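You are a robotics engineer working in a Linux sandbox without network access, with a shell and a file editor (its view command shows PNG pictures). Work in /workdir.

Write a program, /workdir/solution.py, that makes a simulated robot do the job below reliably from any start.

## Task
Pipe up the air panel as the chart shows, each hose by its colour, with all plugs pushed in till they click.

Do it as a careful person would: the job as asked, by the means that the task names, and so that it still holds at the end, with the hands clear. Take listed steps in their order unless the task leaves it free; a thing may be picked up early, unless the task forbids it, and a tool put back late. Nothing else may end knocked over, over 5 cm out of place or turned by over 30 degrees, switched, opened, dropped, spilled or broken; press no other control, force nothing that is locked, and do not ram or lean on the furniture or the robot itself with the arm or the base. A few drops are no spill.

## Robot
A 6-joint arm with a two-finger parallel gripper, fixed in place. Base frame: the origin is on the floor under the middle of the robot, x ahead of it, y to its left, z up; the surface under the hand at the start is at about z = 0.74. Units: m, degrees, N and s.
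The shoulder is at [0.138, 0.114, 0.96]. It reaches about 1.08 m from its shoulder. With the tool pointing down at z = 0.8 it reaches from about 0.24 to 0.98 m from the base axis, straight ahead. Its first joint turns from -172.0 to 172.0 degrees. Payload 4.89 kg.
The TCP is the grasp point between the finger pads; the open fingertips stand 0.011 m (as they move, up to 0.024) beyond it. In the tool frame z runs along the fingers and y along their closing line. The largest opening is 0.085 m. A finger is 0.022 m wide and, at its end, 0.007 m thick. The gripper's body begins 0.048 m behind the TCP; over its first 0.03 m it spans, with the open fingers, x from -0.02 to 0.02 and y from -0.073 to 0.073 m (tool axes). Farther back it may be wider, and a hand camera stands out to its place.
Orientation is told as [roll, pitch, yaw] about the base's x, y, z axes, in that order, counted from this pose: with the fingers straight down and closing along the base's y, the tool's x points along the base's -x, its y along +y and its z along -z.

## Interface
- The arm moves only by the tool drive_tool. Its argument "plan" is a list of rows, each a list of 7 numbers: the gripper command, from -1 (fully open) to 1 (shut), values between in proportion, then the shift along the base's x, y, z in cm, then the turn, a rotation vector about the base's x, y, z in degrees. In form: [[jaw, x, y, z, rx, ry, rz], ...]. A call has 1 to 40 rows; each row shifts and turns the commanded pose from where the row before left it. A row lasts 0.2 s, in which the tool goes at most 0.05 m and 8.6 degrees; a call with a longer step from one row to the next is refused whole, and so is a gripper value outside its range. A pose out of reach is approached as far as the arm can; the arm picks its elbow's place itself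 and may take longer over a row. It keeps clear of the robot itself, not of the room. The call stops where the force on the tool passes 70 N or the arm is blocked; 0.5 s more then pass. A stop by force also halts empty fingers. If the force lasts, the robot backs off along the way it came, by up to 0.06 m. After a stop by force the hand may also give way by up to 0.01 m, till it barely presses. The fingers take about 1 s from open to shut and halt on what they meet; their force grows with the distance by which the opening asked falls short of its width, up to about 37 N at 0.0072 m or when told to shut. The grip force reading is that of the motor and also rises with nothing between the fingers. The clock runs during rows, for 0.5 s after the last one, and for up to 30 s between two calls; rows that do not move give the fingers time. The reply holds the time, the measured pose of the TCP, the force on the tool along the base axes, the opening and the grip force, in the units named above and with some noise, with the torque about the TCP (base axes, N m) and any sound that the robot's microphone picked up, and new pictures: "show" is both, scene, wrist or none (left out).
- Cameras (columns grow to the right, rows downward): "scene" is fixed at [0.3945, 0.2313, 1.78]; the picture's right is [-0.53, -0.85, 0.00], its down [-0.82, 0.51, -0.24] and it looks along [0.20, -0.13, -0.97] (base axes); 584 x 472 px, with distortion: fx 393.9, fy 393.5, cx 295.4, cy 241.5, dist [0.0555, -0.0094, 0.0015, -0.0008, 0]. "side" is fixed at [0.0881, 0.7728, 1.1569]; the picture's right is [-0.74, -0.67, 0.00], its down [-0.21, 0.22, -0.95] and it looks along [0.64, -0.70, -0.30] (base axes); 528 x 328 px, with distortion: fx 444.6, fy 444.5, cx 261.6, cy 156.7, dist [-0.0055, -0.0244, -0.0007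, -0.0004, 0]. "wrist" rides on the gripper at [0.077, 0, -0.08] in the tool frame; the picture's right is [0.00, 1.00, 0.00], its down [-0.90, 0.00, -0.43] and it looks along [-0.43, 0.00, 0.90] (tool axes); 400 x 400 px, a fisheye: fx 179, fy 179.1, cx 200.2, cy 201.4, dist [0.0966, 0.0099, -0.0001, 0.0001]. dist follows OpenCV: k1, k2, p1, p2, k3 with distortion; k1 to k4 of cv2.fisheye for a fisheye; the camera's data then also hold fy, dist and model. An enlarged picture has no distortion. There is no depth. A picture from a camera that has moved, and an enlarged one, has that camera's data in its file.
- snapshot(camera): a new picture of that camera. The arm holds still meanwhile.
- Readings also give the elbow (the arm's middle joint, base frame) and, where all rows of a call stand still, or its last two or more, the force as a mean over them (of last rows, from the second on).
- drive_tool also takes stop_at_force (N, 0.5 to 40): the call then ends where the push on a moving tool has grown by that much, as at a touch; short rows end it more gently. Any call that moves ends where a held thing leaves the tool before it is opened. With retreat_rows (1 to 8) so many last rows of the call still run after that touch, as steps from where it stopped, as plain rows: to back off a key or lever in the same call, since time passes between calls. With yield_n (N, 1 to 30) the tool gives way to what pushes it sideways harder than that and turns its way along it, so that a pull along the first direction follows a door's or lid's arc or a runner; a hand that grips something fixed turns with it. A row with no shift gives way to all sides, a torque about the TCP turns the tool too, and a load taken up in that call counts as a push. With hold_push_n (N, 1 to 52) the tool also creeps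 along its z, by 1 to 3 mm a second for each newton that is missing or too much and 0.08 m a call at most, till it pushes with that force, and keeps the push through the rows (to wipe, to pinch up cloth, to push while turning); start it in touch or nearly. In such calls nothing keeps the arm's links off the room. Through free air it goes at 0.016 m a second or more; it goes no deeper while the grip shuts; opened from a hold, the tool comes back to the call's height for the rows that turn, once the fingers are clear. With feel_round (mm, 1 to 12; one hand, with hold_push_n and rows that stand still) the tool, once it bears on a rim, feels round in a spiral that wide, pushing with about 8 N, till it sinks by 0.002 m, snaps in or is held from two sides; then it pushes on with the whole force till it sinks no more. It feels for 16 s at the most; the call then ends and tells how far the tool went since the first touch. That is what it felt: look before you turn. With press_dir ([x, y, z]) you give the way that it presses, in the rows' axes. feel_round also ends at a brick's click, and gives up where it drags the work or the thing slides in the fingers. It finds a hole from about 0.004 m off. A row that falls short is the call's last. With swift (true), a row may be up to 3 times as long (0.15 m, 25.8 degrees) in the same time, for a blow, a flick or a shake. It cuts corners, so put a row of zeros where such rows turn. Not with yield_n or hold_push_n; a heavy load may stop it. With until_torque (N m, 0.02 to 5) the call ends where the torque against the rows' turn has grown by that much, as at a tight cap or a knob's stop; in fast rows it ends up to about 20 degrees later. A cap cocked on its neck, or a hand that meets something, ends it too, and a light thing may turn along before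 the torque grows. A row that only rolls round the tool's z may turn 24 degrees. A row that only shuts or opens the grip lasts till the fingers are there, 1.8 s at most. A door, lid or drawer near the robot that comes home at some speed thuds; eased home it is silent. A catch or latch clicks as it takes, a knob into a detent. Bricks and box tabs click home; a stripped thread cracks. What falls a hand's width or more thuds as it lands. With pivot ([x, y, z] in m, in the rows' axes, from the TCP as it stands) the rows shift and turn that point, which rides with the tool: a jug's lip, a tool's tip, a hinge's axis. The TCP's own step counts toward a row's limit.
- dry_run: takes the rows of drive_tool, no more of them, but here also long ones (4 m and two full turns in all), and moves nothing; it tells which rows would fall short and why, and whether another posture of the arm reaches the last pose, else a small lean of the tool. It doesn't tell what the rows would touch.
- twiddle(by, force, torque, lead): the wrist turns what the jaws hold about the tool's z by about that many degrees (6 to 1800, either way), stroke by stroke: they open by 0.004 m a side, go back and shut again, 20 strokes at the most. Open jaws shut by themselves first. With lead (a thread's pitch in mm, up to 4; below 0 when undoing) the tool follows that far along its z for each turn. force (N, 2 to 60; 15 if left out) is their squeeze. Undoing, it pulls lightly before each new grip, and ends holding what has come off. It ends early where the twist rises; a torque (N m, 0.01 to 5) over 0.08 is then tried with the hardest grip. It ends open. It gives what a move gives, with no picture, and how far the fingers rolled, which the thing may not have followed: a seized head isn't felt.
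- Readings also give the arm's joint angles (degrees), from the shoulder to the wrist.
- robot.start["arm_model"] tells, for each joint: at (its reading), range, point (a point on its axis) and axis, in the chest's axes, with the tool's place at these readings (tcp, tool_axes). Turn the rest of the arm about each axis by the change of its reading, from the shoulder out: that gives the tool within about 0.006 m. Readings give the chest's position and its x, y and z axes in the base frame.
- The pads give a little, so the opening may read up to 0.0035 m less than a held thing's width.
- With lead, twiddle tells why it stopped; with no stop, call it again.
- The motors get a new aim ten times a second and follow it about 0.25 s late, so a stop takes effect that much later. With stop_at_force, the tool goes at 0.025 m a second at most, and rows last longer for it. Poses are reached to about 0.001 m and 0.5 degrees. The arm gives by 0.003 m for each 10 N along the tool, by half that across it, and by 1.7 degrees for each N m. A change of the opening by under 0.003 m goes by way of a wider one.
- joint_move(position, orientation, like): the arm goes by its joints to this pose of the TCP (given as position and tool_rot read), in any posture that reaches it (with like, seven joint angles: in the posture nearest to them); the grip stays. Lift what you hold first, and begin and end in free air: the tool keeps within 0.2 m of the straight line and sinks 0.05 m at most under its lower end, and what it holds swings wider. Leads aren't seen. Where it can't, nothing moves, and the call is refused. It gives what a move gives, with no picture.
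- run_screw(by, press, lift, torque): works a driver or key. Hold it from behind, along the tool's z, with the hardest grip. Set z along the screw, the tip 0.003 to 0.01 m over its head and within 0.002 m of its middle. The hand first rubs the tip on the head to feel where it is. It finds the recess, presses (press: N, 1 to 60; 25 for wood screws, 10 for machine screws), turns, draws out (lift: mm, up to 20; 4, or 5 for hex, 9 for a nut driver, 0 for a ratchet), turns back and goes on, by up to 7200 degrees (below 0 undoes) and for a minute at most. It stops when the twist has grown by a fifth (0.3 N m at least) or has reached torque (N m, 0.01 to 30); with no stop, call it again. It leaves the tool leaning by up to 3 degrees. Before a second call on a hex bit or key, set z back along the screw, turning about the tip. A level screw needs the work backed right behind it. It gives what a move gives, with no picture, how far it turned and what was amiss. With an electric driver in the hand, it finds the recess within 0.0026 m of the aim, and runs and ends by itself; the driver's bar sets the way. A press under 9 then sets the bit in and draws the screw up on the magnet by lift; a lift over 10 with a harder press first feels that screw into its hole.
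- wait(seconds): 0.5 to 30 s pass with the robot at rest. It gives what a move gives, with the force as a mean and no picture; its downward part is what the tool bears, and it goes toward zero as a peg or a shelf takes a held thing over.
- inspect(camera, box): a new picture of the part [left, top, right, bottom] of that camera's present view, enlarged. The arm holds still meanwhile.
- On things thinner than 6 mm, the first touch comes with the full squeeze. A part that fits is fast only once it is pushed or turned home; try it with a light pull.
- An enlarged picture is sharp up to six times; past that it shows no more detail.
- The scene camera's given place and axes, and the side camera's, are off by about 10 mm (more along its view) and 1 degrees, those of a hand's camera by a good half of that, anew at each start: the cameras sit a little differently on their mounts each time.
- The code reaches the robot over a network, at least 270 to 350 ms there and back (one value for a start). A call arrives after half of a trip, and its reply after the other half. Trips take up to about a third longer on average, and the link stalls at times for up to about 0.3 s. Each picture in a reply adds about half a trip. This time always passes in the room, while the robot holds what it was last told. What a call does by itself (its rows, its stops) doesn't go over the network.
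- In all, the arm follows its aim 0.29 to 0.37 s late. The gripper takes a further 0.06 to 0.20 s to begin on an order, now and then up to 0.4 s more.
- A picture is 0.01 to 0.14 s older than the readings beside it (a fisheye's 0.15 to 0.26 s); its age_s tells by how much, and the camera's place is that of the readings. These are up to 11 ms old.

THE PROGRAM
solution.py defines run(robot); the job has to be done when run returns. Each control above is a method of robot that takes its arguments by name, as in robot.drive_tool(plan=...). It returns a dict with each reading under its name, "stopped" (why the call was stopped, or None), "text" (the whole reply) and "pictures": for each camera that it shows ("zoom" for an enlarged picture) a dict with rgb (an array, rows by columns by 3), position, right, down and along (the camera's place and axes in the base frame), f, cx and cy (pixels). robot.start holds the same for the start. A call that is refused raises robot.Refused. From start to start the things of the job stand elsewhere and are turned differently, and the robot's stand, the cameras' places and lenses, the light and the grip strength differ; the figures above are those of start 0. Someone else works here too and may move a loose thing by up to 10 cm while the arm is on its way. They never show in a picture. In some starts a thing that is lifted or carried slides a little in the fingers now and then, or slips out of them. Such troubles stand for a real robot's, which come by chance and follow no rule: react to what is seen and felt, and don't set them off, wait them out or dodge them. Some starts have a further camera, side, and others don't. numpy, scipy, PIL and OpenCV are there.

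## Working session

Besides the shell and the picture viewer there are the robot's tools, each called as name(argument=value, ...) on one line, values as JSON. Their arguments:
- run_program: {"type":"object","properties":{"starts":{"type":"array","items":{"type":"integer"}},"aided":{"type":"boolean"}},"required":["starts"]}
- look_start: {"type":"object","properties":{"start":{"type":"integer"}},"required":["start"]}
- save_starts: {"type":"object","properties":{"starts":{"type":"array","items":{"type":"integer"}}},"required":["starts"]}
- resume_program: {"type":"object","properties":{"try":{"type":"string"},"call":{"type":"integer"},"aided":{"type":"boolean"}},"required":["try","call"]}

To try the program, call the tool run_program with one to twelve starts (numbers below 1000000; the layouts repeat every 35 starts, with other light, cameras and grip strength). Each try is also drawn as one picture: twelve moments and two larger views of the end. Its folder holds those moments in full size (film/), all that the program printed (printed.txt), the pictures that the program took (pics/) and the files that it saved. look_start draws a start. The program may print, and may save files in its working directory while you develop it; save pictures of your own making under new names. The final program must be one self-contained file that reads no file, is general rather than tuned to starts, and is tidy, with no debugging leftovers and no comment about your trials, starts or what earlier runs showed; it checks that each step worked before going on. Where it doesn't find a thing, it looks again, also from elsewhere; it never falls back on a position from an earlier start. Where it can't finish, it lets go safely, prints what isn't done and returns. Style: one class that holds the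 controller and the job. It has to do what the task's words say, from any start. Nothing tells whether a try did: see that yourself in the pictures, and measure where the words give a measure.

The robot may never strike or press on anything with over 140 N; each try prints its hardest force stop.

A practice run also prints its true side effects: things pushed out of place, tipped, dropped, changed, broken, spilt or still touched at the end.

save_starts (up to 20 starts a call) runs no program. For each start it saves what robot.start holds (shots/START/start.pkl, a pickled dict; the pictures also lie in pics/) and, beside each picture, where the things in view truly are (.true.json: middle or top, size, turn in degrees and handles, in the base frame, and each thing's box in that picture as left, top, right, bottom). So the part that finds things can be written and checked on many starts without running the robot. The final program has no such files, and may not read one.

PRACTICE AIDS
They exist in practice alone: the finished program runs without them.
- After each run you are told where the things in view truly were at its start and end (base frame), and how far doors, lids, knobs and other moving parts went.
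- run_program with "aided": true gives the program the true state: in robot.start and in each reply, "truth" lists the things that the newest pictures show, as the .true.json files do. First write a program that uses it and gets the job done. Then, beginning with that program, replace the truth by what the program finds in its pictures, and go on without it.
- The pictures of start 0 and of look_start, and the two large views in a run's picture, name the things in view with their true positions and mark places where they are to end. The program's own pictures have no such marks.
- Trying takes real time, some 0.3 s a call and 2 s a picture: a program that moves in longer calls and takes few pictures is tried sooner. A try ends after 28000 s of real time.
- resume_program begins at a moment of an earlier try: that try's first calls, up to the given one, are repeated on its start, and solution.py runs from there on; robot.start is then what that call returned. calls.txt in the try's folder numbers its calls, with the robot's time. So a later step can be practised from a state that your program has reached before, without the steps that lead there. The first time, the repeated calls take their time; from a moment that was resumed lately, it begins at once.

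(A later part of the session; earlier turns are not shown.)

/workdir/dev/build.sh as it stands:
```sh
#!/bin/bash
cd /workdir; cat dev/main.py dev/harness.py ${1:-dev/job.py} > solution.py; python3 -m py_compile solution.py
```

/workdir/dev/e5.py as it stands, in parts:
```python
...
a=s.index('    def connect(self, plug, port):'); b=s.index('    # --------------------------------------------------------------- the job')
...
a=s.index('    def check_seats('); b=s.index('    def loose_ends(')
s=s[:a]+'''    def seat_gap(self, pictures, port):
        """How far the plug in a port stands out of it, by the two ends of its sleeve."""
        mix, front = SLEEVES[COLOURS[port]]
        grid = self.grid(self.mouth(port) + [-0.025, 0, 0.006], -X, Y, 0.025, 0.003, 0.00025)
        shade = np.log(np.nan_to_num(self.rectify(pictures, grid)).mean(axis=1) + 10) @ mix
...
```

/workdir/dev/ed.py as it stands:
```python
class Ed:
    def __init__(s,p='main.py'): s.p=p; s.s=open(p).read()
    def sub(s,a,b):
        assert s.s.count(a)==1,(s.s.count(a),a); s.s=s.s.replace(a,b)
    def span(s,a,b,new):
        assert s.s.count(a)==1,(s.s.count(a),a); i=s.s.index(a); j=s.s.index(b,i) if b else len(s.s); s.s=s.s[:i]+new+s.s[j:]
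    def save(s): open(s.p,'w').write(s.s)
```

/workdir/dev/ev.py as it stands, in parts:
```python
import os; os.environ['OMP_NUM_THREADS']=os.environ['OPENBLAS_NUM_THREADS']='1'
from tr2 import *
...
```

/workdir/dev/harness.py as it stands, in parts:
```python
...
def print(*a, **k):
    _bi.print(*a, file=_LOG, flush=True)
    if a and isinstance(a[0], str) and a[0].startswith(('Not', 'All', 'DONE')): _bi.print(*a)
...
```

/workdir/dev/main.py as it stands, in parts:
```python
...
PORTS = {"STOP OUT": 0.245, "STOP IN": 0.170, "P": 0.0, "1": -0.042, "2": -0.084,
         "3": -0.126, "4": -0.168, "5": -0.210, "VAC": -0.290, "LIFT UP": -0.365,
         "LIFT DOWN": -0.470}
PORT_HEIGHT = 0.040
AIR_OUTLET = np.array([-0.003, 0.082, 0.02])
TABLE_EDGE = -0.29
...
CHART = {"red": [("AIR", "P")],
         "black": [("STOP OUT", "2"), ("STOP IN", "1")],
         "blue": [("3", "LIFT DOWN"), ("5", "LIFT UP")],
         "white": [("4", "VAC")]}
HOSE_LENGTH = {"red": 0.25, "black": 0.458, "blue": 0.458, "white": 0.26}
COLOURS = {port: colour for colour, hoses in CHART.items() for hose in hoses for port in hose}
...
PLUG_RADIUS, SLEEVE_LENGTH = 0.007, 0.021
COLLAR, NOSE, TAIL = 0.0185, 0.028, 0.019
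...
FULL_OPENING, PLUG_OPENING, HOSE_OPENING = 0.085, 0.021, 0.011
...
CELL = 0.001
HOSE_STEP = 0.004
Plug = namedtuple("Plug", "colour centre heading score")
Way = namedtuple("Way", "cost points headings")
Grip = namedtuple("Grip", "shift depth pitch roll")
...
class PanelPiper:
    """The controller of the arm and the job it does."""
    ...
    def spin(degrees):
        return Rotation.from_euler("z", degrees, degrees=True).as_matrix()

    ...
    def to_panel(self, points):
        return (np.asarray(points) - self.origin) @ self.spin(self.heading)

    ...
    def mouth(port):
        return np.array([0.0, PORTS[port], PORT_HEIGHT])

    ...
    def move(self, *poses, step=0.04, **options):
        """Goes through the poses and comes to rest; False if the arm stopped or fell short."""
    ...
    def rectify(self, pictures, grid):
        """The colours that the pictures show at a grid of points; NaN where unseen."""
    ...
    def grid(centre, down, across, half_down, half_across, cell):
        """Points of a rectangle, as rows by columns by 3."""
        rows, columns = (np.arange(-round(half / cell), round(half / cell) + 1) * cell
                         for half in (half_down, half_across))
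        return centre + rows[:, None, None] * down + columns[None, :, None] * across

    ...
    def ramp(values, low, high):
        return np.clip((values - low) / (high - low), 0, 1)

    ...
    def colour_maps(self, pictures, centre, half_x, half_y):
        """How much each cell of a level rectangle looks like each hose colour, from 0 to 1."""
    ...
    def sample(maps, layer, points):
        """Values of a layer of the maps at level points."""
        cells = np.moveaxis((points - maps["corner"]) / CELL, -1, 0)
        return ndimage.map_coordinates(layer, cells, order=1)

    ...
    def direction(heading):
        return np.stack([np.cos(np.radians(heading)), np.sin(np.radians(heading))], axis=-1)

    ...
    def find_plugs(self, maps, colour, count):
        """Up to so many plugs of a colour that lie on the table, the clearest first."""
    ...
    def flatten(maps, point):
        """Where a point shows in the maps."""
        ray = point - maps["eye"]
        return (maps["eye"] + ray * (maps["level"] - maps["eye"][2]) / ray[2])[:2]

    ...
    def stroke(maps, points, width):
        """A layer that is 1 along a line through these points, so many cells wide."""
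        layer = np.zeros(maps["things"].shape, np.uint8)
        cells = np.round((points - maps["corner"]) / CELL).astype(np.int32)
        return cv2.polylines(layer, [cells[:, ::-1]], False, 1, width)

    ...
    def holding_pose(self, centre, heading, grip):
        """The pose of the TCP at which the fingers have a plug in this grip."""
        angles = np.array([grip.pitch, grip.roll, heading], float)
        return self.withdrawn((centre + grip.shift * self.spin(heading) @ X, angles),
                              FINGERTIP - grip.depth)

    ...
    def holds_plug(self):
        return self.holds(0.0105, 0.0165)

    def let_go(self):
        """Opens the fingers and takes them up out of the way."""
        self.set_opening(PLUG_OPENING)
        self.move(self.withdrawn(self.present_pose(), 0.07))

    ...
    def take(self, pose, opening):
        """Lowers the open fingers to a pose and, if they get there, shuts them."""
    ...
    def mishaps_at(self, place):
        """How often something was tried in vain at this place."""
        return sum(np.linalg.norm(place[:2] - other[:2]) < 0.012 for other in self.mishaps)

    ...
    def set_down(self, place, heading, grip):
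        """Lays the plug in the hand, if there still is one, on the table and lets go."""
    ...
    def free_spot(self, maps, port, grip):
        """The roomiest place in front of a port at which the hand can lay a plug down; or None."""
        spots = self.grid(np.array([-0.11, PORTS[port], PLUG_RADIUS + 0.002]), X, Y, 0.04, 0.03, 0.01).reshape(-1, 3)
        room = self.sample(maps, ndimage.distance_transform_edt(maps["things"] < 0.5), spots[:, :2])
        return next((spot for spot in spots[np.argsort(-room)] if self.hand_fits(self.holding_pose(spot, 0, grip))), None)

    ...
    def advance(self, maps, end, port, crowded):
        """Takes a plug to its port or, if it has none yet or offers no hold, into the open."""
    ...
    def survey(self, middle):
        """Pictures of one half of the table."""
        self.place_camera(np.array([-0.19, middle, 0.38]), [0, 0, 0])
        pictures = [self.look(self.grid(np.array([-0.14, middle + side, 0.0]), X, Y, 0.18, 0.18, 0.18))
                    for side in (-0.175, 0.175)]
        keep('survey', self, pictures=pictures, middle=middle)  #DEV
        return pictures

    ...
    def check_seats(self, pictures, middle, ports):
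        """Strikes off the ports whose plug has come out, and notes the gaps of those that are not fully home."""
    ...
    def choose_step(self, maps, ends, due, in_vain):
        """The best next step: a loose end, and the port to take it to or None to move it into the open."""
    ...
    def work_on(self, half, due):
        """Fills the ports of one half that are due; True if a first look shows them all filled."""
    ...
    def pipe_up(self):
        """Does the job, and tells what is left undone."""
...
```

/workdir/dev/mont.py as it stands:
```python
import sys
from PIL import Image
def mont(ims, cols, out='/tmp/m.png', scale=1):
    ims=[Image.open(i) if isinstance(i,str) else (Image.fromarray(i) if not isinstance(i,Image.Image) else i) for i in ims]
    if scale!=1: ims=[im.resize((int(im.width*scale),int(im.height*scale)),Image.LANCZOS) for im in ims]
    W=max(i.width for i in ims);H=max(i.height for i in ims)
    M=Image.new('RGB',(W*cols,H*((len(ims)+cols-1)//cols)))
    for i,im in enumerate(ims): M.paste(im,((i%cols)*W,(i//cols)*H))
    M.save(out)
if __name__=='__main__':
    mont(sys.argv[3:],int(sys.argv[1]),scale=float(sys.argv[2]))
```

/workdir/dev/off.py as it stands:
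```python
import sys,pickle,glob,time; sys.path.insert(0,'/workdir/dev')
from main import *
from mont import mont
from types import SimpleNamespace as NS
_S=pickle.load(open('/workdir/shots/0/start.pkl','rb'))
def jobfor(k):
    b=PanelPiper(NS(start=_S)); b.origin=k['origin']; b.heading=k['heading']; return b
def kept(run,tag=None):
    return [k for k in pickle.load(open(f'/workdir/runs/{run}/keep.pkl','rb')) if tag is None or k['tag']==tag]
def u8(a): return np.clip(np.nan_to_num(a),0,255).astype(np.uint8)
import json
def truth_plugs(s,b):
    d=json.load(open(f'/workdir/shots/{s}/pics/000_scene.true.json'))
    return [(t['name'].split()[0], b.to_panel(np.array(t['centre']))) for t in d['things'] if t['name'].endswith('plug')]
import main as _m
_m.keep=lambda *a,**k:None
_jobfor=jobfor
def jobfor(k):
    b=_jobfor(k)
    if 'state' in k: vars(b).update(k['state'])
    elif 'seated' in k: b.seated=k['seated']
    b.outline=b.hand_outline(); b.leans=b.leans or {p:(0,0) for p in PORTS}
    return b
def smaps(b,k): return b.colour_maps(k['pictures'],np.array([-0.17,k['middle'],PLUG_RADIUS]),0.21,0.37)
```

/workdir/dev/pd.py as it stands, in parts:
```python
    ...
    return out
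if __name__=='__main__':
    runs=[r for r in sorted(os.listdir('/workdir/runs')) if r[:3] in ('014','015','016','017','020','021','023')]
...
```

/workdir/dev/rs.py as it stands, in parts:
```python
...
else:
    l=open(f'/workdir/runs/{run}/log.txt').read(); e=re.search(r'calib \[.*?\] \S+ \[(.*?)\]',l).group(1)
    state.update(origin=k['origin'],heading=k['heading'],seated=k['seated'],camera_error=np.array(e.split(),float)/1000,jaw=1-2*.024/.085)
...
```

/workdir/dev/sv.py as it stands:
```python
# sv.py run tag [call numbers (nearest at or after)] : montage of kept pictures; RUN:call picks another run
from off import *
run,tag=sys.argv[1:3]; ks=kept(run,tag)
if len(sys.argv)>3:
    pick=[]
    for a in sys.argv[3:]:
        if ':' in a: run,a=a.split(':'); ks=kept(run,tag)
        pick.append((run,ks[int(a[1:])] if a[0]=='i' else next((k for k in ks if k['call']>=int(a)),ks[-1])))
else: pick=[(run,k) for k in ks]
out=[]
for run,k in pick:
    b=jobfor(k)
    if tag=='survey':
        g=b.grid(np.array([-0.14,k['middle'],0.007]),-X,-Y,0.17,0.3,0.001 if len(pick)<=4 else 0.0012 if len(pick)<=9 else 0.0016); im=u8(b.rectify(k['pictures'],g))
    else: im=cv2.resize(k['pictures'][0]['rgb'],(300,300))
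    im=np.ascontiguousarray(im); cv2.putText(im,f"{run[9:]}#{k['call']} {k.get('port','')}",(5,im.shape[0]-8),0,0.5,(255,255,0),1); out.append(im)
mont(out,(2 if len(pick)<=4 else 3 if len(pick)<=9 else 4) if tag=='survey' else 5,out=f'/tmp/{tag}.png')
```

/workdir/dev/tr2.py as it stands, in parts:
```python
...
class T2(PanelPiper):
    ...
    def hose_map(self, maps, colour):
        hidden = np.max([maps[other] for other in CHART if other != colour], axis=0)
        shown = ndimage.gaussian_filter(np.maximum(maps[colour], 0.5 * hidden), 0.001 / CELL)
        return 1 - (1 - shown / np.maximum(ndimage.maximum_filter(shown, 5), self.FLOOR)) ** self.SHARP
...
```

```bash
cd /workdir/dev && cp main.py main_v7.py && python3 - <<'E'
from ed import Ed
e=Ed()
e.sub("from collections import namedtuple\n","from collections import namedtuple\nfrom itertools import permutations\n")
e.sub("import least_squares, linear_sum_assignment","import least_squares")
e.sub('''HOSE_STEP = 0.004
''','''HOSE_STEP = 0.004
# A hose that rises to a port looks longer from above, by about this much.
RISE = 0.017
''')
e.sub('''        self.gaps = {}
''','''        self.gaps = {}
        self.astray = {}
''')
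e.sub('''        return dict(maps, things=np.max(list(maps.values()), axis=0),
''','''        return dict(maps, things=np.max(list(maps.values()), axis=0),
                    lines=plain * self.ramp(darkness - ndimage.gaussian_filter(darkness, 0.004 / CELL), 0.07, 0.3),
''')
e.span('    def trace(','    def note_move','''    def hose_map(self, maps, colour):
        """A layer that is 1 along the middle of the hoses of a colour, and less where they may be covered."""
        layers = [maps[colour]] + [0.25 * maps[other] for other in CHART] + [maps["lines"]] * (colour == "black")
        shown = ndimage.gaussian_filter(np.max(layers, axis=0), 0.001 / CELL)
        return 1 - (1 - shown / np.maximum(ndimage.maximum_filter(shown, 5), 0.35)) ** 2

    @staticmethod
    def prune(places, headings, costs):
        """The indices of the ways worth following: cheap, unlike each other and not all in one area."""
        order = np.argsort(costs)[:np.count_nonzero(costs < costs.min() + 20)]
        cells = np.c_[places[order] // 0.002, headings[order] % 360 // 8] @ [1e5, 1e2, 1]
        order = order[np.sort(np.unique(cells, return_index=True)[1])]
        areas = places[order] // 0.03 @ [1e2, 1]
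        order, areas = order[np.argsort(areas, kind="stable")], np.sort(areas)
        rank_in_area = np.arange(len(order)) - np.searchsorted(areas, areas)
        return order[np.argsort(costs[order] + 0.03 * rank_in_area)[:700]]

    def trace(self, maps, on_hose, plugs, first):
        """Follows the hose from one of the plugs, by a beam search for smooth ways.

        Gives the cheapest way of the hose's length to each plug, and last the cheapest to anywhere.
        """
        noses = np.array([plug.heading for plug in plugs])
        tails = np.array([self.flatten(maps, plug.centre - TAIL * self.spin(plug.heading) @ X)
                          for plug in plugs])
        rises = np.array([RISE * (plug.centre[2] == PORT_HEIGHT) for plug in plugs] + [0])
        lengths = HOSE_LENGTH[plugs[first].colour] + rises[first] + rises
        bends = np.array([0, -3, 3, -7, 7, -12, 12, -20, 20, -32, 32])
        places, headings, curls, total = tails[[first]], noses[[first]] + 180.0, np.zeros(1), np.zeros(1)
        steps, best = [], [(np.inf, 0, 0)] * len(lengths)
        for travelled in np.arange(HOSE_STEP, 1.08 * lengths.max(), HOSE_STEP):
            headings = (headings[:, None] + bends).ravel()
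            places = np.repeat(places, len(bends), axis=0) + HOSE_STEP * self.direction(headings)
            fit = np.maximum(self.sample(maps, on_hose, places), 0.95 * (places[:, 0] < TABLE_EDGE))
            total = (total[:, None] + (bends / 40) ** 2 + ((bends - curls[:, None]) / 9) ** 2).ravel() + 2 * (1 - fit)
            curls = (0.75 * curls[:, None] + 0.25 * bends).ravel()
            keep = self.prune(places, headings, total)
            places, headings, curls, total = places[keep], headings[keep], curls[keep], total[keep]
            steps.append((places, headings, keep // len(bends)))
            misfit = (np.linalg.norm(places[:, None] - tails, axis=-1) / 0.003
                      + 3 * (1 - np.cos(np.radians(headings[:, None] - noses))))
            costs = total[:, None] + np.pad(misfit, ((0, 0), (0, 1))) + ((travelled - lengths) / 0.015) ** 2
            best = [min(old, (new.min(), len(steps), new.argmin())) for old, new in zip(best, costs.T)]
        ways = []
        for cost, count, index in best:
            way = []
            for places, headings, parents in steps[count - 1::-1]:
                way.insert(0, (*places[index], headings[index]))
                index = parents[index]
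            ways.append(Way(min(cost, 50.0), np.array(way)[:, :2], np.array(way)[:, 2]))
        return ways

    def find_ends(self, maps, colour):
        """The ends of the hoses of a colour, the port of each (or None) and the ways between them.

        A plug that does not show is taken to be where its hose runs to.
        """
        ports = [port for hose in CHART[colour] for port in hose if port in self.seated]
        ends = [Plug(colour, AIR_OUTLET + TAIL * X if port == "AIR" else self.mouth(port) - COLLAR * X, 0.0, 1.0)
                for port in ports]
        count = 2 * len(CHART[colour])
        ends += self.find_plugs(maps, colour, count - len(ends))
        on_hose = self.hose_map(maps, colour)
        while True:
            ways = [self.trace(maps, on_hose, ends, first) for first in range(len(ends))]
            if len(ends) in (0, count):
                return ends, ports + [None] * (len(ends) - len(ports)), ways
            nearest = [min((way for other, way in enumerate(row[:-1]) if other != end),
                           key=lambda way: way.cost, default=row[-1]) for end, row in enumerate(ways)]
            lonely = np.argmax([way.cost for way in nearest])
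            taken = (len(ends) == 3) * self.stroke(maps, min(nearest, key=lambda way: way.cost).points, 7)
            way = self.trace(maps, on_hose - 0.15 * taken, ends, lonely)[-1]
            centre = way.points[-1] + TAIL * self.direction(way.headings[-1])
            ends.append(Plug(colour, np.r_[centre, PLUG_RADIUS], way.headings[-1], 0.0))

    def pair_up(self, ends, ways):
        """How hoses may join these ends, as (doubt, partner of each), the likeliest first.

        What earlier looks showed counts too, as far as the ends are known again by their places.
        """
        if len(ends) == 2:
            return [(0.0, [1, 0])]
        # Ends i and j are partners in the pairing numbered (i xor j) - 1.
        pairings = np.arange(4) ^ np.arange(1, 4)[:, None]
        costs = np.array([[way.cost for way in row[:-1]] for row in ways])
        doubts = np.minimum(costs, costs.T)[np.arange(4), pairings].sum(axis=1) / 2
        doubts -= doubts.min()
        places = np.array([end.centre for end in ends])
        if ends[0].colour in self.pairings:
            earlier_places, earlier_doubts = self.pairings[ends[0].colour]
            orders = np.array(list(permutations(range(4))))
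            gaps = np.linalg.norm(places - earlier_places[orders], axis=-1)
            moved = 30 * (np.minimum(gaps / 0.025, 1) ** 2).sum(axis=1, keepdims=True)
            recalled = (earlier_doubts[(orders[:, :1] ^ orders[:, 1:]) - 1] + moved - moved.min()).min(axis=0)
            doubts = np.maximum(doubts, 0.9 * recalled + 0.3 * doubts)
        self.pairings[ends[0].colour] = (places, doubts)
        return sorted(zip(doubts, pairings.tolist()))

''')
e.span('    def press_home(','    # --------------------------------------------------------------- the job','''    def take_from_port(self, port, gap):
        """Shuts the fingers on the plug in a port; gives the grip."""
        grip = Grip(-0.002, 0.006, *self.leans[port])
        self.mishaps.append(self.mouth(port))
        self.take(self.holding_pose(self.mouth(port) - (COLLAR + gap) * X, 0, grip), PLUG_OPENING)
        return grip

    def press_home(self, port, gap):
        """Pushes a plug that has been drawn some way out of its port back in."""
        grip = self.take_from_port(port, gap)
        if self.holds_plug():
            self.move(self.holding_pose(self.mouth(port) - (COLLAR - 0.009) * X, 0, grip), step=0.002, stop_at_force=17)
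        elif gap > 0.004:
            self.seated.remove(port)
        self.let_go()

    def unplug(self, maps, port):
        """Draws the plug out of a port and lays it on the table."""
        grip = self.take_from_port(port, 0)
        spot = self.free_spot(maps, port, grip._replace(roll=0))
        out = self.holding_pose(self.mouth(port) - 0.055 * X, 0, grip)
        if spot is not None and self.holds_plug() and self.move(out, step=0.003, stop_at_force=20):
            self.seated.remove(port)
            self.set_down(spot, 0, grip._replace(roll=0))
        else:
            self.let_go()

''')
e.span('    def loose_ends(','        found = []\n','''    @staticmethod
    def misplaced(colour, ports, partners):
        """The fewest ports whose plugs must come out, for hoses that join these ends to fit the chart."""
        hoses = [(ports[end], ports[partner]) for end, partner in enumerate(partners) if end < partner]
        return min(([port for hose, route in zip(hoses, routes) for port in hose if port and port not in route]
                    for routes in permutations(CHART[colour])), key=len)

    def loose_ends(self, maps, colour):
        """The loose ends of the hoses of a colour; also notes the ports that plainly hold a wrong hose.

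        The goals of each end are the ports that it may surely go to, and whether its hose would then loop.
        """
        mate = {a: b for hose in CHART[colour] for a, b in (hose, hose[::-1])}
        ends, ports, ways = self.find_ends(maps, colour)
        print(colour, [(port or np.round(p.centre[:2], 3).tolist(), round(p.heading), round(p.score, 2)) for p, port in zip(ends, ports)])  #DEV
        if not ends:
            return []
        loose = [end for end, port in enumerate(ports) if not port]
        free = [port for port in mate if port not in ports]
        # A hose that is loose at both ends goes to its cylinder first, and to its valve after.
        first = [port for port in free if mate[port] in free and not port.isdigit()]
        pairings = self.pair_up(ends, ways)
        readings = []
        for doubt, partners in pairings:
            wanted = [mate.get(ports[partner]) for partner in partners]
            if not self.misplaced(colour, ports, partners):
                readings.append((doubt, partners, {(end, port) for end in loose for port in free
                                                   if port == wanted[end] or not wanted[end] and port in first}))
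        print("ways", [(round(c), w) for c, w in pairings], len(readings))  #DEV
        least, partners, _ = readings[0]
        self.astray[colour] = self.misplaced(colour, ports, pairings[0][1]) if least > pairings[0][0] + 25 else []
        sure = set.intersection(*(moves for doubt, _, moves in readings if doubt < least + 8))
''')
e.span('    def work_on(','    def fill_ports','''    def work_on(self, half, due):
        """Fills the ports of one half that are due; True if a first look shows them all rightly filled."""
        in_vain = 0
        for count in range(20):
            middle = half.middle + (0, 0.07, -0.07)[in_vain // 2 % 3]
            pictures = self.survey(middle)
            self.check_seats(pictures, middle, half.ports)
            mendable = [port for port in half.ports if self.mishaps_at(self.mouth(port)) < 4]
            if proud := [port for port in mendable if port in self.gaps]:
                for port in proud:
                    self.press_home(port, self.gaps.pop(port))
                continue
            maps = self.colour_maps(pictures, np.array([-0.17, middle, PLUG_RADIUS]), 0.21, 0.37)
            colours = {COLOURS[port] for port in half.ports if port not in self.seated or len(CHART[COLOURS[port]]) > 1}
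            ends = [end for colour in sorted(colours) for end in self.loose_ends(maps, colour)]
            if wrong := [port for port in mendable if port in self.astray.get(COLOURS[port], [])]:
                print("seat wrong", wrong)  #DEV
                self.unplug(maps, wrong[0])
                continue
            if self.seated.issuperset(due):
                return count == 0
            end, port = self.choose_step(maps, ends, due, in_vain)
            print("-->", end and end.plug, port)  #DEV
            if end:
                self.advance(maps, end, port, crowded=in_vain > 0)
            in_vain = 0 if port in self.seated else in_vain + 1
            if end and in_vain:
                self.mishaps.append(end.plug.centre)
            if in_vain == 7:
                break
        return False

''')
e.sub('''        missing = [port for port in PORTS if port not in self.seated or port in self.gaps]
        if missing:
            print(f"Not done: no plug is fully home in {', '.join(missing)}.")
''','''        faulty = set(self.gaps).union(*self.astray.values())
        missing = [port for port in PORTS if port not in self.seated or port in faulty]
        if missing:
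            print(f"Not done: the right hose is not fully home in {', '.join(missing)}.")
''')
e.save()
E
cat > t53.py <<'E'
# replay the surveys of runs through the new loose_ends, with memory
import os; os.environ['OMP_NUM_THREADS']=os.environ['OPENBLAS_NUM_THREADS']='1'
from off import *
from multiprocessing import Pool
_m=sys.modules['main']
def one(a):
    run,colour=a.split(':'); L=[]; _m.print=lambda *x:L.append(x); mem={}; out=[a]
    for k in kept(run,'survey'):
        if (k['middle']>-0.1)!=(colour in('black','red')): continue
        b=jobfor(k); b.astray={}
        if colour in b.pairings and colour in mem and len(mem[colour][0])==4:   # take over noted moves
            old=b.pairings[colour][0]; i,j=linear_sum_assignment(np.linalg.norm(mem[colour][0][:,None]-old,axis=-1)); mem[colour][0][i]=old[j]
        b.pairings=mem; E=b.loose_ends(smaps(b,k),colour)
        out.append(f"{k['call']} {[e[0] for e in L[-2][1]]} {L[-1][1]} {b.astray.get(colour)} {[list(e.goals) for e in E]}".replace('STOP ','').replace('LIFT ',''))
    return '\n'.join(out)
from scipy.optimize import linear_sum_assignment
if __name__=='__main__':
    for o in Pool(2).map(one,sys.argv[1:]): print(o)
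E
python3 t53.py 023_start105:black 021_start62:blue | cut -c1-210
```

```text
023_start105:black
20 [[-0.126, 0.094], [-0.07, 0.096], [-0.137, 0.182], [-0.086, 0.17]] [(0, [1, 0, 3, 2]), (35, [2, 3, 0, 1]), (37, [3, 2, 1, 0])] [] [['IN', 'OUT'], ['OUT', 'IN'], ['OUT', 'IN'], ['OUT', 'IN']]
34 [[-0.279, 0.185], [-0.07, 0.096], [-0.172, 0.095], [-0.127, 0.094]] [(0, [2, 3, 0, 1]), (28, [3, 2, 1, 0]), (30, [1, 0, 3, 2])] [] [['IN', 'OUT'], ['OUT', 'IN'], ['OUT', 'IN'], ['OUT', 'IN']]
46 [[-0.241, 0.171], [-0.192, 0.095], [-0.126, 0.095], [-0.07, 0.097]] [(0, [1, 0, 3, 2]), (25, [2, 3, 0, 1]), (31, [3, 2, 1, 0])] [] [['IN', 'OUT'], ['OUT', 'IN'], ['OUT', 'IN'], ['OUT', 'IN']]
62 ['IN', [-0.241, 0.17], [-0.192, 0.095], [-0.127, 0.095]] [(0, [3, 2, 1, 0]), (24, [2, 3, 0, 1]), (31, [1, 0, 3, 2])] [] [['OUT'], ['OUT'], ['1']]
78 ['OUT', 'IN', [-0.277, 0.146], [-0.193, 0.113]] [(0, [1, 0, 3, 2]), (23, [2, 3, 0, 1]), (31, [3, 2, 1, 0])] [] [[], []]
90 ['OUT', 'IN', [-0.237, 0.146], [-0.193, 0.112]] [(0, [1, 0, 3, 2]), (22, [2, 3, 0, 1]), (31, [3, 2, 1, 0])] [] [['2'], ['1']]
106 ['OUT', 'IN', [-0.237, 0.146], [-0.193, 0.112]] [(0, [1, 0, 3, 2]), (21, [2, 3, 0, 1]), (32, [3, 2, 1, 0])] [] [['2'], ['1']]
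208 ['OUT', 'IN', [-0.237, 0.146], [-0.193, 0.113]] [(0, [1, 0, 3, 2]), (19, [2, 3, 0, 1]), (31, [3, 2, 1, 0])] [] [['2'], ['1']]
220 ['OUT', 'IN', [-0.238, 0.173], [-0.193, 0.114]] [(0, [1, 0, 3, 2]), (19, [2, 3, 0, 1]), (33, [3, 2, 1, 0])] [] [['2'], ['1']]
232 ['OUT', 'IN', [-0.242, 0.203], [-0.193, 0.117]] [(0, [1, 0, 3, 2]), (21, [2, 3, 0, 1]), (34, [3, 2, 1, 0])] [] [['2'], ['1']]
244 ['OUT', 'IN', [-0.262, 0.193], [-0.224, 0.118]] [(0, [1, 0, 3, 2]), (24, [2, 3, 0, 1]), (37, [3, 2, 1, 0])] [] [['2'], ['1']]
256 ['OUT', 'IN', [-0.219, 0.137], [-0.241, 0.221]] [(0, [1, 0, 3, 2]), (30, [3, 2, 1, 0]), (40, [2, 3, 0, 1])] ['IN'] [['1'], ['2']]
272 ['OUT', '2', 'IN', [-0.222, 0.072]] [(0, [2, 3, 0, 1]), (35, [1, 0, 3, 2]), (48, [3, 2, 1, 0])] ['OUT'] [['1']]
288 ['OUT', '2', 'IN', '1'] [(0, [2, 3, 0, 1]), (57, [1, 0, 3, 2]), (61, [3, 2, 1, 0])] ['IN', '2'] []
021_start62:blue
71 [[-0.107, -0.215], [-0.161, -0.231], [-0.256, -0.3], [-0.207, -0.329]] [(0, [1, 0, 3, 2]), (47, [3, 2, 1, 0]), (49, [2, 3, 0, 1])] [] [['DOWN', 'UP'], ['DOWN', 'UP'], ['UP', 'DOWN'], ['DOWN', 'UP']]
87 ['UP', [-0.108, -0.215], [-0.262, -0.26], [-0.161, -0.232]] [(0, [2, 3, 0, 1]), (50, [1, 0, 3, 2]), (72, [3, 2, 1, 0])] [] [['DOWN'], ['5'], ['DOWN']]
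99 ['UP', [-0.234, -0.259], [-0.108, -0.215], [-0.161, -0.232]] [(0, [1, 0, 3, 2]), (62, [2, 3, 0, 1]), (70, [3, 2, 1, 0])] [] [['5'], ['DOWN'], ['DOWN']]
113 ['UP', [-0.163, -0.232], [-0.234, -0.259], [-0.088, -0.186]] [(0, [2, 3, 0, 1]), (71, [1, 0, 3, 2]), (76, [3, 2, 1, 0])] [] [['DOWN'], ['5'], ['DOWN']]
129 ['DOWN', 'UP', [-0.232, -0.249], [-0.159, -0.242]] [(0, [3, 2, 1, 0]), (48, [2, 3, 0, 1]), (64, [1, 0, 3, 2])] [] [['5'], ['3']]
145 ['DOWN', 'UP', [-0.232, -0.25], [-0.154, -0.237]] [(0, [3, 2, 1, 0]), (47, [2, 3, 0, 1]), (68, [1, 0, 3, 2])] [] [['5'], ['3']]
161 ['DOWN', 'UP', [-0.23, -0.245], [-0.114, -0.228]] [(0, [3, 2, 1, 0]), (33, [2, 3, 0, 1]), (54, [1, 0, 3, 2])] [] [['5'], ['3']]
173 ['DOWN', 'UP', [-0.23, -0.244], [-0.114, -0.229]] [(0, [3, 2, 1, 0]), (36, [2, 3, 0, 1]), (64, [1, 0, 3, 2])] [] [['5'], ['3']]
187 ['DOWN', 'UP', [-0.232, -0.243], [-0.165, -0.239]] [(0, [3, 2, 1, 0]), (33, [2, 3, 0, 1]), (79, [1, 0, 3, 2])] [] [['5'], ['3']]
203 ['DOWN', '5', 'UP', [-0.155, -0.221]] [(0, [3, 2, 1, 0]), (30, [1, 0, 3, 2]), (77, [2, 3, 0, 1])] [] [['3']]
219 ['3', 'DOWN', '5', 'UP'] [(11, [1, 0, 3, 2]), (27, [3, 2, 1, 0]), (70, [2, 3, 0, 1])] [] []
257 ['3', 'DOWN', '5', 'UP'] [(13, [1, 0, 3, 2]), (24, [3, 2, 1, 0]), (79, [2, 3, 0, 1])] [] []
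```

```bash
cd /workdir/dev && python3 sv.py 023_start114 survey 143 170 218 232 248 265 283 312 350 364 378 402 && grep -E "^(blue|hover|unseen|tug)|inspect" ../runs/023_start114/log.txt | awk '/inspect/{c=$1;next}{print c,$0}' | sed -e 's/np.float[0-9]*(\([^)]*\))/\1/g; s/([^)]*, 0, 1.0), //g' | awk '{n=substr($1,2)+0} n>=245 && n<=410 && !/tug/' | cut -c1-90 | paste - - | head -16
```

```text
#249 blue [([-0.088, -0.186], 60, 0.75)]	#251 hover [-0.005 -0.003  0.   ] 2.0 0.67
#251 unseen	#254 blue [([-0.091, -0.183], -162, 0.75)]
#266 blue [([-0.085, -0.186], 60, 0.69)]	#268 hover [-0.008 -0.002  0.   ] 2.0 0.67
#268 unseen	#271 blue [([-0.085, -0.186], 60, 0.69)]
#276 blue [([-0.02, -0.155], 26, 0.84)]	#278 hover [0.    0.002 0.   ] -2.0 0.73
#283 blue [([-0.02, -0.156], 24, 0.82)]	#285 hover [0.003 0.003 0.   ] -2.0 0.75
#314 blue [([-0.152, -0.308], -28, 0.76)]	#316 hover [-0.001  0.     0.   ] 0.0 0.66
#316 unseen	#321 hover [0.001 0.001 0.   ] -2.0 0.99
#337 hover [0.    0.001 0.   ] 2.0 1.02	#354 blue [([-0.152, -0.308], -28, 0.75)]
#364 blue [([-0.153, -0.307], -28, 0.75)]	#366 hover [ 0.    -0.003  0.   ] -4.0 0.65
#366 unseen	#369 blue [([-0.089, -0.184], -156, 0.7)]
#371 hover [-0.006 -0.004  0.   ] -2.0 0.71	#380 blue [([-0.15, -0.314], -32, 0.8)]
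#402 blue [([-0.121, -0.323], -38, 0.72)]	#404 hover [-0.004 -0.001  0.   ] -12.0 0.6
#404 unseen	#407 blue [([-0.124, -0.316], -28, 0.74)]
```

View /tmp/survey.png

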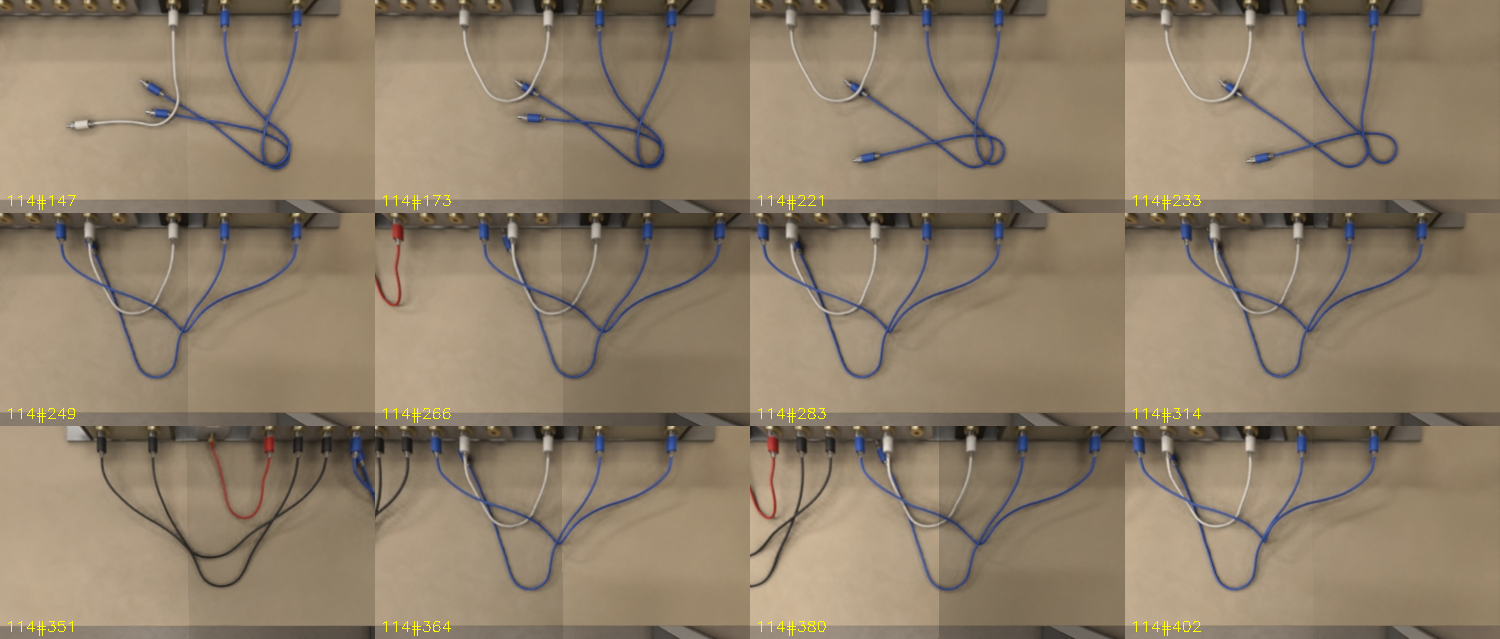

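```bash
cd /workdir/dev && cp main.py main_v8a.py && python3 - <<'E'
from ed import Ed
e=Ed()
e.sub('''    def find_plugs(self, maps, colour, count):
        """Up to so many plugs of a colour that lie on the table, the clearest first."""''','''    def find_plugs(self, maps, colour):
        """What look like plugs of a colour on the table, the clearest first."""''')
e.sub("self.mishaps_at(plug.centre) - plug.score)[:count]","self.mishaps_at(plug.centre) - plug.score)")
e.span('    def find_ends(','    def pair_up','''    def further_end(self, maps, on_hose, ends, ways, faint):
        """One more end: a faint plug that a hose leads to, or else the place that the hose runs to."""
        nearest = [min((way for other, way in enumerate(row[:-1]) if other != end),
                       key=lambda way: way.cost, default=row[-1]) for end, row in enumerate(ways)]
        detours = [way.cost - row[-1].cost for way, row in zip(nearest, ways)]
        if faint and len(ends) % 2 == 0 and max(detours, default=0) < 10:
            return faint.pop(0)
        lonely = ends[np.argmax(detours)]
        taken = (len(ends) == 3) * self.stroke(maps, nearest[np.argmin(detours)].points, 7)
        _, *to_faint, way = self.trace(maps, on_hose - 0.15 * taken, [lonely] + faint, 0)
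        if faint and min(other.cost for other in to_faint) < way.cost + 10:
            return faint.pop(np.argmin([other.cost for other in to_faint]))
        centre = way.points[-1] + TAIL * self.direction(way.headings[-1])
        return Plug(lonely.colour, np.r_[centre, PLUG_RADIUS], way.headings[-1], 0.0)

    def find_ends(self, maps, colour):
        """The ends of the hoses of a colour, the port of each (or None) and the ways between them."""
        ports = [port for hose in CHART[colour] for port in hose if port in self.seated]
        ends = [Plug(colour, AIR_OUTLET + TAIL * X if port == "AIR" else self.mouth(port) - COLLAR * X, 0.0, 1.0)
                for port in ports]
        count = 2 * len(CHART[colour])
        plugs = self.find_plugs(maps, colour)
        ends = (ends + [plug for plug in plugs if plug.score > 0.88])[:count]
        faint = [plug for plug in plugs if plug.score <= 0.88]
        on_hose = self.hose_map(maps, colour)
        while True:
            ways = [self.trace(maps, on_hose, ends, first) for first in range(len(ends))]
            if len(ends) == count or not ends + faint:
                return ends, ports + [None] * (len(ends) - len(ports)), ways
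            ends.append(self.further_end(maps, on_hose, ends, ways, faint))

''')
e.save()
E
cat > t54.py <<'E'
# surveys whose old result had a faint or inferred end: old (log) against new, by truth
import os; os.environ['OMP_NUM_THREADS']=os.environ['OPENBLAS_NUM_THREADS']='1'
from off import *
import re
from multiprocessing import Pool
def one(run):
    want={}; call=0
    for l in open(f'/workdir/runs/{run}/log.txt'):
        m=re.match(r'   #(\d+)',l)
        if m: call=int(m.group(1))
        elif l.split()[0] in CHART:
            v=eval(re.sub(r'np.float\d+','',l.split(' ',1)[1])); v=[x for x in v if not isinstance(x[0],str)]
            if not v or min(x[2] for x in v)<=0.88: want.setdefault(call,[]).append((l.split()[0],v))
    out=[]; last=None
    if not want: return out
    for k in kept(run,'survey'):
        for colour,old in want.get(k['call'],[]):
            T=k['truths'][-1]; b=jobfor(k)
            P=[b.to_panel(np.array(t['centre']))[:2] for t in T if t['name']==colour+' hose plug'] if T else [np.array([-0.018,-0.16])] if run=='023_start114' and colour=='blue' and 245<k['call']<405 else []
            if colour!='red' and not P: continue
            ends,ports,_=b.find_ends(smaps(b,k),colour); new=[(e.centre[:2].round(3).tolist(),round(e.heading),round(float(e.score),2)) for e,p in zip(ends,ports) if not p]
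            if colour=='red': P=[np.array(x[0]) for x in old]
            def kind(v): return ''.join(sorted((('.' if d<0.013 else 'F') if x[2] else ('i' if d<0.03 else 'X')) for x in v for d in [min(np.linalg.norm(p-x[0]) for p in P)]))
            out.append((run[2:],k['call'],colour,kind(old),kind(new)))
    return out
if __name__=='__main__':
    runs=[r for r in sorted(os.listdir('/workdir/runs')) if r[:3] in ('016','017','020','021') or r=='023_start114']
    R=sum(Pool(2).map(one,runs,1),[]); print(len(R)); print([r for r in R if r[3]!=r[4] or 'F' in r[4] or 'X' in r[4]])
E
timeout 575 python3 t54.py | tr -d "'" | sed 's/start//g'
```

```text
132
[(7_3, 227, black, ., i), (7_9, 106, black, .F, ..), (7_9, 119, black, .F, ..), (7_9, 272, black, .F, ..), (0_20, 161, white, F, F), (0_20, 166, white, F, i), (1_61, 208, black, .., .X), (1_64, 95, white, , ..), (1_64, 148, white, , ..), (1_64, 342, white, .., .), (1_64, 415, white, F, .), (1_64, 438, white, F, .), (1_64, 443, white, F, .), (1_64, 504, white, X, X), (3_114, 249, blue, F, i), (3_114, 254, blue, F, i), (3_114, 266, blue, F, i), (3_114, 271, blue, F, i), (3_114, 314, blue, F, F), (3_114, 354, blue, F, i), (3_114, 364, blue, F, F), (3_114, 369, blue, F, i), (3_114, 380, blue, F, X), (3_114, 402, blue, F, X)]
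```

```bash
cd /workdir/dev
cat > t55.py <<'E'
from off import *
out=[]
for a in sys.argv[1:]:
    run,c,colour=a.split(':'); k=next(k for k in kept(run,'survey') if k['call']>=int(c)); b=jobfor(k); m=smaps(b,k)
    g=b.grid(np.array([-0.17,k['middle'],PLUG_RADIUS]),X,Y,0.21,0.37,CELL); im=np.ascontiguousarray(u8(b.rectify(k['pictures'],g)))
    ends,ports,W=b.find_ends(m,colour); px=lambda p:tuple(((p[:2]-m['corner'])/CELL).astype(int)[::-1].tolist())
    print(a,[(p.centre[:2].round(3).tolist(),round(p.heading),round(float(p.score),2)) for p in b.find_plugs(m,colour)],ports,[[round(w.cost) for w in r] for r in W])
    for e in ends: cv2.circle(im,px(e.centre),4,(0,255,0) if e.score else (255,0,255),1)
    for w,cl in zip([r[-1] for r in W[:3]],((255,0,0),(0,200,0),(255,255,0))):
        for p in w.points[::3]: cv2.circle(im,px(p),1,cl,-1)
    out.append(im[80:400,170:650][::-1,::-1])
mont(out,3,out='/tmp/a.png')
E
python3 t55.py 021_start61:208:black 023_start114:314:blue 023_start114:380:blue
```

```text
021_start61:208:black [([-0.235, 0.076], -130, 1.01), ([-0.048, 0.16], -28, 0.83)] ['STOP OUT', 'STOP IN', None, None] [[50, 44, 47, 49, 28], [39, 20, 34, 43, 15], [39, 32, 44, 17, 13], [48, 37, 17, 50, 17]]
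023_start114:314:blue [([-0.152, -0.308], -28, 0.76), ([-0.09, -0.184], -160, 0.74)] ['3', 'LIFT DOWN', 'LIFT UP', None] [[50, 27, 27, 50, 20], [28, 50, 50, 50, 19], [23, 50, 50, 43, 14], [50, 50, 50, 50, 43]]
023_start114:380:blue [([-0.15, -0.314], -32, 0.8), ([-0.017, -0.145], -126, 0.69)] ['3', 'LIFT DOWN', 'LIFT UP', None] [[50, 24, 28, 24, 23], [25, 50, 50, 17, 17], [25, 50, 50, 41, 20], [18, 15, 37, 49, 14]]
```

View /tmp/a.png

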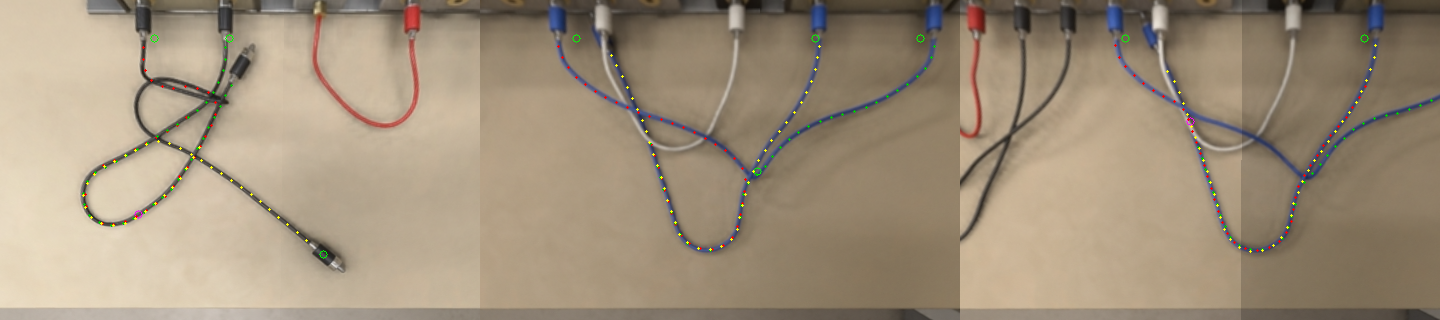

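```bash
cd /workdir/dev && python3 - <<'E'
from ed import Ed
e=Ed()
e.sub("from itertools import permutations","from itertools import combinations, permutations")
e.span('    def further_end(','    def pair_up','''    def is_plug(self, maps, on_hose, plug, others):
        """Whether a plug shows clearly, or a hose leads from it to one of the others."""
        if plug.score > 0.88:
            return True
        ways = self.trace(maps, on_hose, [plug] + [other for other in others if other is not plug], 0)
        return any(way.cost < 12 + 50 * HOSE_LENGTH[plug.colour] for way in ways[1:-1])

    def hidden_end(self, maps, on_hose, ends, ports, ways):
        """A plug that does not show: it is where the hose runs to from an end that lacks a partner."""
        def cost(pair):
            hose = tuple(ports[end] for end in pair)
            if all(hose):
                return 0 if hose in CHART[ends[0].colour] else np.inf
            return min(ways[a][b].cost for a, b in permutations(pair))

        lonely = 0
        if len(ends) == 3:
            a, b = min(combinations(range(3), 2), key=cost)
            lonely, on_hose = 3 - a - b, on_hose - 0.15 * self.stroke(maps, ways[a][b].points, 7)
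        way = self.trace(maps, on_hose, ends, lonely)[-1]
        centre = way.points[-1] + TAIL * self.direction(way.headings[-1])
        return Plug(ends[0].colour, np.r_[centre, PLUG_RADIUS], way.headings[-1], 0.0)

    def find_ends(self, maps, colour):
        """The ends of the hoses of a colour, the port of each (or None) and the ways between them."""
        count = 2 * len(CHART[colour])
        ports = [port for hose in CHART[colour] for port in hose if port in self.seated]
        seated = [Plug(colour, AIR_OUTLET + TAIL * X if port == "AIR" else self.mouth(port) - COLLAR * X, 0.0, 1.0)
                  for port in ports]
        ports += [None] * (count - len(ports))
        plugs, on_hose = self.find_plugs(maps, colour), self.hose_map(maps, colour)
        ends = list(seated)
        for plug in plugs:
            if len(ends) < count and self.is_plug(maps, on_hose, plug, seated + plugs):
                ends.append(plug)
        ends = ends or plugs[:1]
        while True:
            ways = [self.trace(maps, on_hose, ends, first) for first in range(len(ends))]
            if len(ends) in (0, count):
                return ends, ports, ways
            ends.append(self.hidden_end(maps, on_hose, ends, ports, ways))

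''')
e.save()
E
timeout 575 python3 t54.py | tr -d "'" | sed 's/start//g'
```

```text
132
[(7_3, 227, black, ., i), (7_9, 106, black, .F, ..), (7_9, 119, black, .F, ..), (7_9, 272, black, .F, ..), (0_20, 161, white, F, i), (0_20, 166, white, F, i), (1_64, 20, red, ., X), (1_64, 36, red, ., X), (1_64, 48, red, ., X), (1_64, 60, red, ., X), (1_64, 76, red, ., X), (1_64, 95, white, , ..), (1_64, 148, white, , ..), (1_64, 342, white, .., .), (1_64, 415, white, F, .), (1_64, 438, white, F, .), (1_64, 443, white, F, .), (1_64, 504, white, X, X), (3_114, 249, blue, F, F), (3_114, 254, blue, F, i), (3_114, 266, blue, F, F), (3_114, 271, blue, F, F), (3_114, 314, blue, F, i), (3_114, 354, blue, F, i), (3_114, 364, blue, F, i), (3_114, 369, blue, F, i), (3_114, 380, blue, F, i), (3_114, 402, blue, F, i)]
```

```bash
cd /workdir/dev && python3 t55.py 021_start64:20:red 023_start114:249:blue 023_start114:266:blue
```

```text
021_start64:20:red [([-0.054, -0.037], -78, 0.8)] ['AIR', None] [[50, 33, 33], [34, 50, 32]]
023_start114:249:blue [([-0.088, -0.186], 60, 0.75)] ['3', 'LIFT DOWN', 'LIFT UP', None] [[50, 23, 25, 23, 18], [24, 50, 50, 25, 20], [25, 50, 50, 35, 16], [26, 50, 50, 45, 21]]
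023_start114:266:blue [([-0.085, -0.186], 60, 0.69)] ['3', 'LIFT DOWN', 'LIFT UP', None] [[50, 19, 26, 28, 18], [21, 50, 50, 29, 19], [27, 50, 50, 35, 19], [26, 50, 50, 46, 24]]
```

View /tmp/a.png

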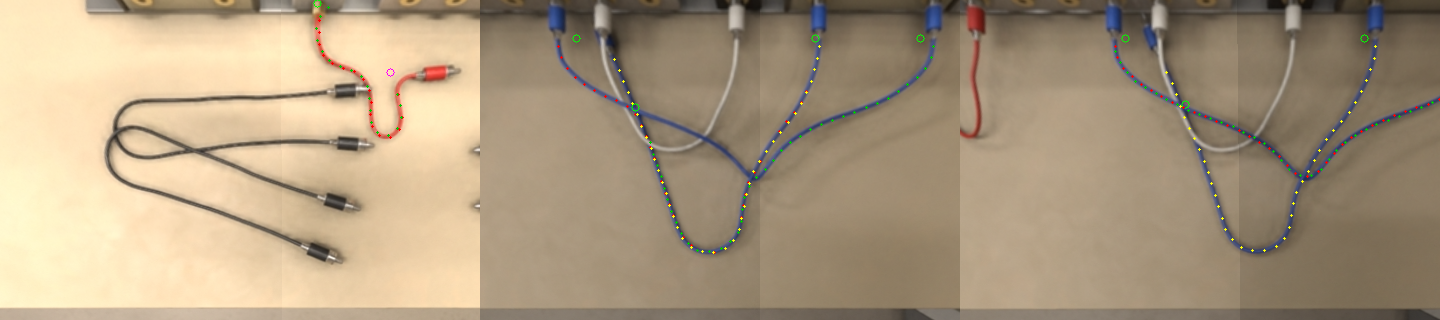

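```bash
cd /workdir/dev && python3 - <<'E'
from ed import Ed
e=Ed()
e.sub('''COLOURS = {port: colour for colour, hoses in CHART.items() for hose in hoses for port in hose}
''','''COLOURS = {port: colour for colour, hoses in CHART.items() for hose in hoses for port in hose}
MATES = {a: b for hoses in CHART.values() for hose in hoses for a, b in permutations(hose)}
''')
e.sub('''        ways = self.trace(maps, on_hose, [plug] + [other for other in others if other is not plug], 0)
        return any(way.cost < 12 + 50 * HOSE_LENGTH[plug.colour] for way in ways[1:-1])
''','''        _, *ways, anywhere = self.trace(maps, on_hose, [plug] + [other for other in others if other is not plug], 0)
        return any(way.cost < min(anywhere.cost + 12, LOST_WAY) for way in ways)
''')
e.sub("Way(min(cost, 50.0),","Way(min(cost, LOST_WAY),")
e.sub('''RISE = 0.017
''','''RISE = 0.017
# The cost at which a traced way is no hose at all.
LOST_WAY = 50.0
''')
e.sub('''        ends = list(seated)
        for plug in plugs:
            if len(ends) < count and self.is_plug(maps, on_hose, plug, seated + plugs):
''','''        unmatched = [end for end, port in zip(ends, ports) if MATES[port] not in ports] + plugs
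        for plug in plugs:
            if len(ends) < count and self.is_plug(maps, on_hose, plug, unmatched):
''')
e.sub('''        seated = [Plug(colour, AIR_OUTLET + TAIL * X if port == "AIR" else self.mouth(port) - COLLAR * X, 0.0, 1.0)
                  for port in ports]
''','''        ends = [Plug(colour, AIR_OUTLET + TAIL * X if port == "AIR" else self.mouth(port) - COLLAR * X, 0.0, 1.0)
                for port in ports]
''')
e.sub('''        mate = {a: b for hose in CHART[colour] for a, b in (hose, hose[::-1])}
''','')
e.sub("free = [port for port in mate if port not in ports]","free = [port for hose in CHART[colour] for port in hose if port not in ports]")
e.sub("if mate[port] in free","if MATES[port] in free")
e.sub("mate.get(ports[partner])","MATES.get(ports[partner])")
e.sub("PORTS[mate[port]]","PORTS[MATES[port]]")
e.save()
E
grep -n "mate\b" main.py; timeout 575 python3 t54.py | tr -d "'" | sed 's/start//g'
cat > job_wrong.py <<'E'
# test of the repair: until two ends of a colour are seated, a wrong pairing is believed
_pair = PanelPiper.pair_up
def _wrong(self, ends, ways):
    r = _pair(self, ends, ways); c = ends[0].colour; n = sum(e.centre[2] == PORT_HEIGHT for e in ends)
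    done = vars(self).setdefault('spoilt', set())
    if len(ends) == 4 and n >= (2 if c == 'black' else 4): done.add(c)
    if len(ends) == 4 and c not in done and n >= 1:
        ports = [p for h in CHART[c] for p in h if p in self.seated]; ports += [None] * (4 - len(ports))
        bad = [p for _, p in r[1:] if not self.misplaced(c, ports, p)]
        if bad: return [(0, bad[0])] + [(20, p) for _, p in r if p != bad[0]]
    return r
PanelPiper.pair_up = _wrong
def develop(job):
    job.pipe_up()
E
./build.sh dev/job_wrong.py
```

```text
132
[(7_3, 227, black, ., i), (7_9, 106, black, .F, ..), (7_9, 119, black, .F, ..), (7_9, 272, black, .F, ..), (0_20, 161, white, F, i), (0_20, 166, white, F, i), (0_23, 238, black, .., .i), (1_64, 95, white, , ..), (1_64, 148, white, , ..), (1_64, 342, white, .., .), (1_64, 415, white, F, .), (1_64, 438, white, F, .), (1_64, 443, white, F, .), (1_64, 504, white, X, X), (3_114, 249, blue, F, i), (3_114, 254, blue, F, F), (3_114, 266, blue, F, i), (3_114, 271, blue, F, i), (3_114, 314, blue, F, F), (3_114, 354, blue, F, F), (3_114, 364, blue, F, F), (3_114, 369, blue, F, i), (3_114, 380, blue, F, i), (3_114, 402, blue, F, F)]
```

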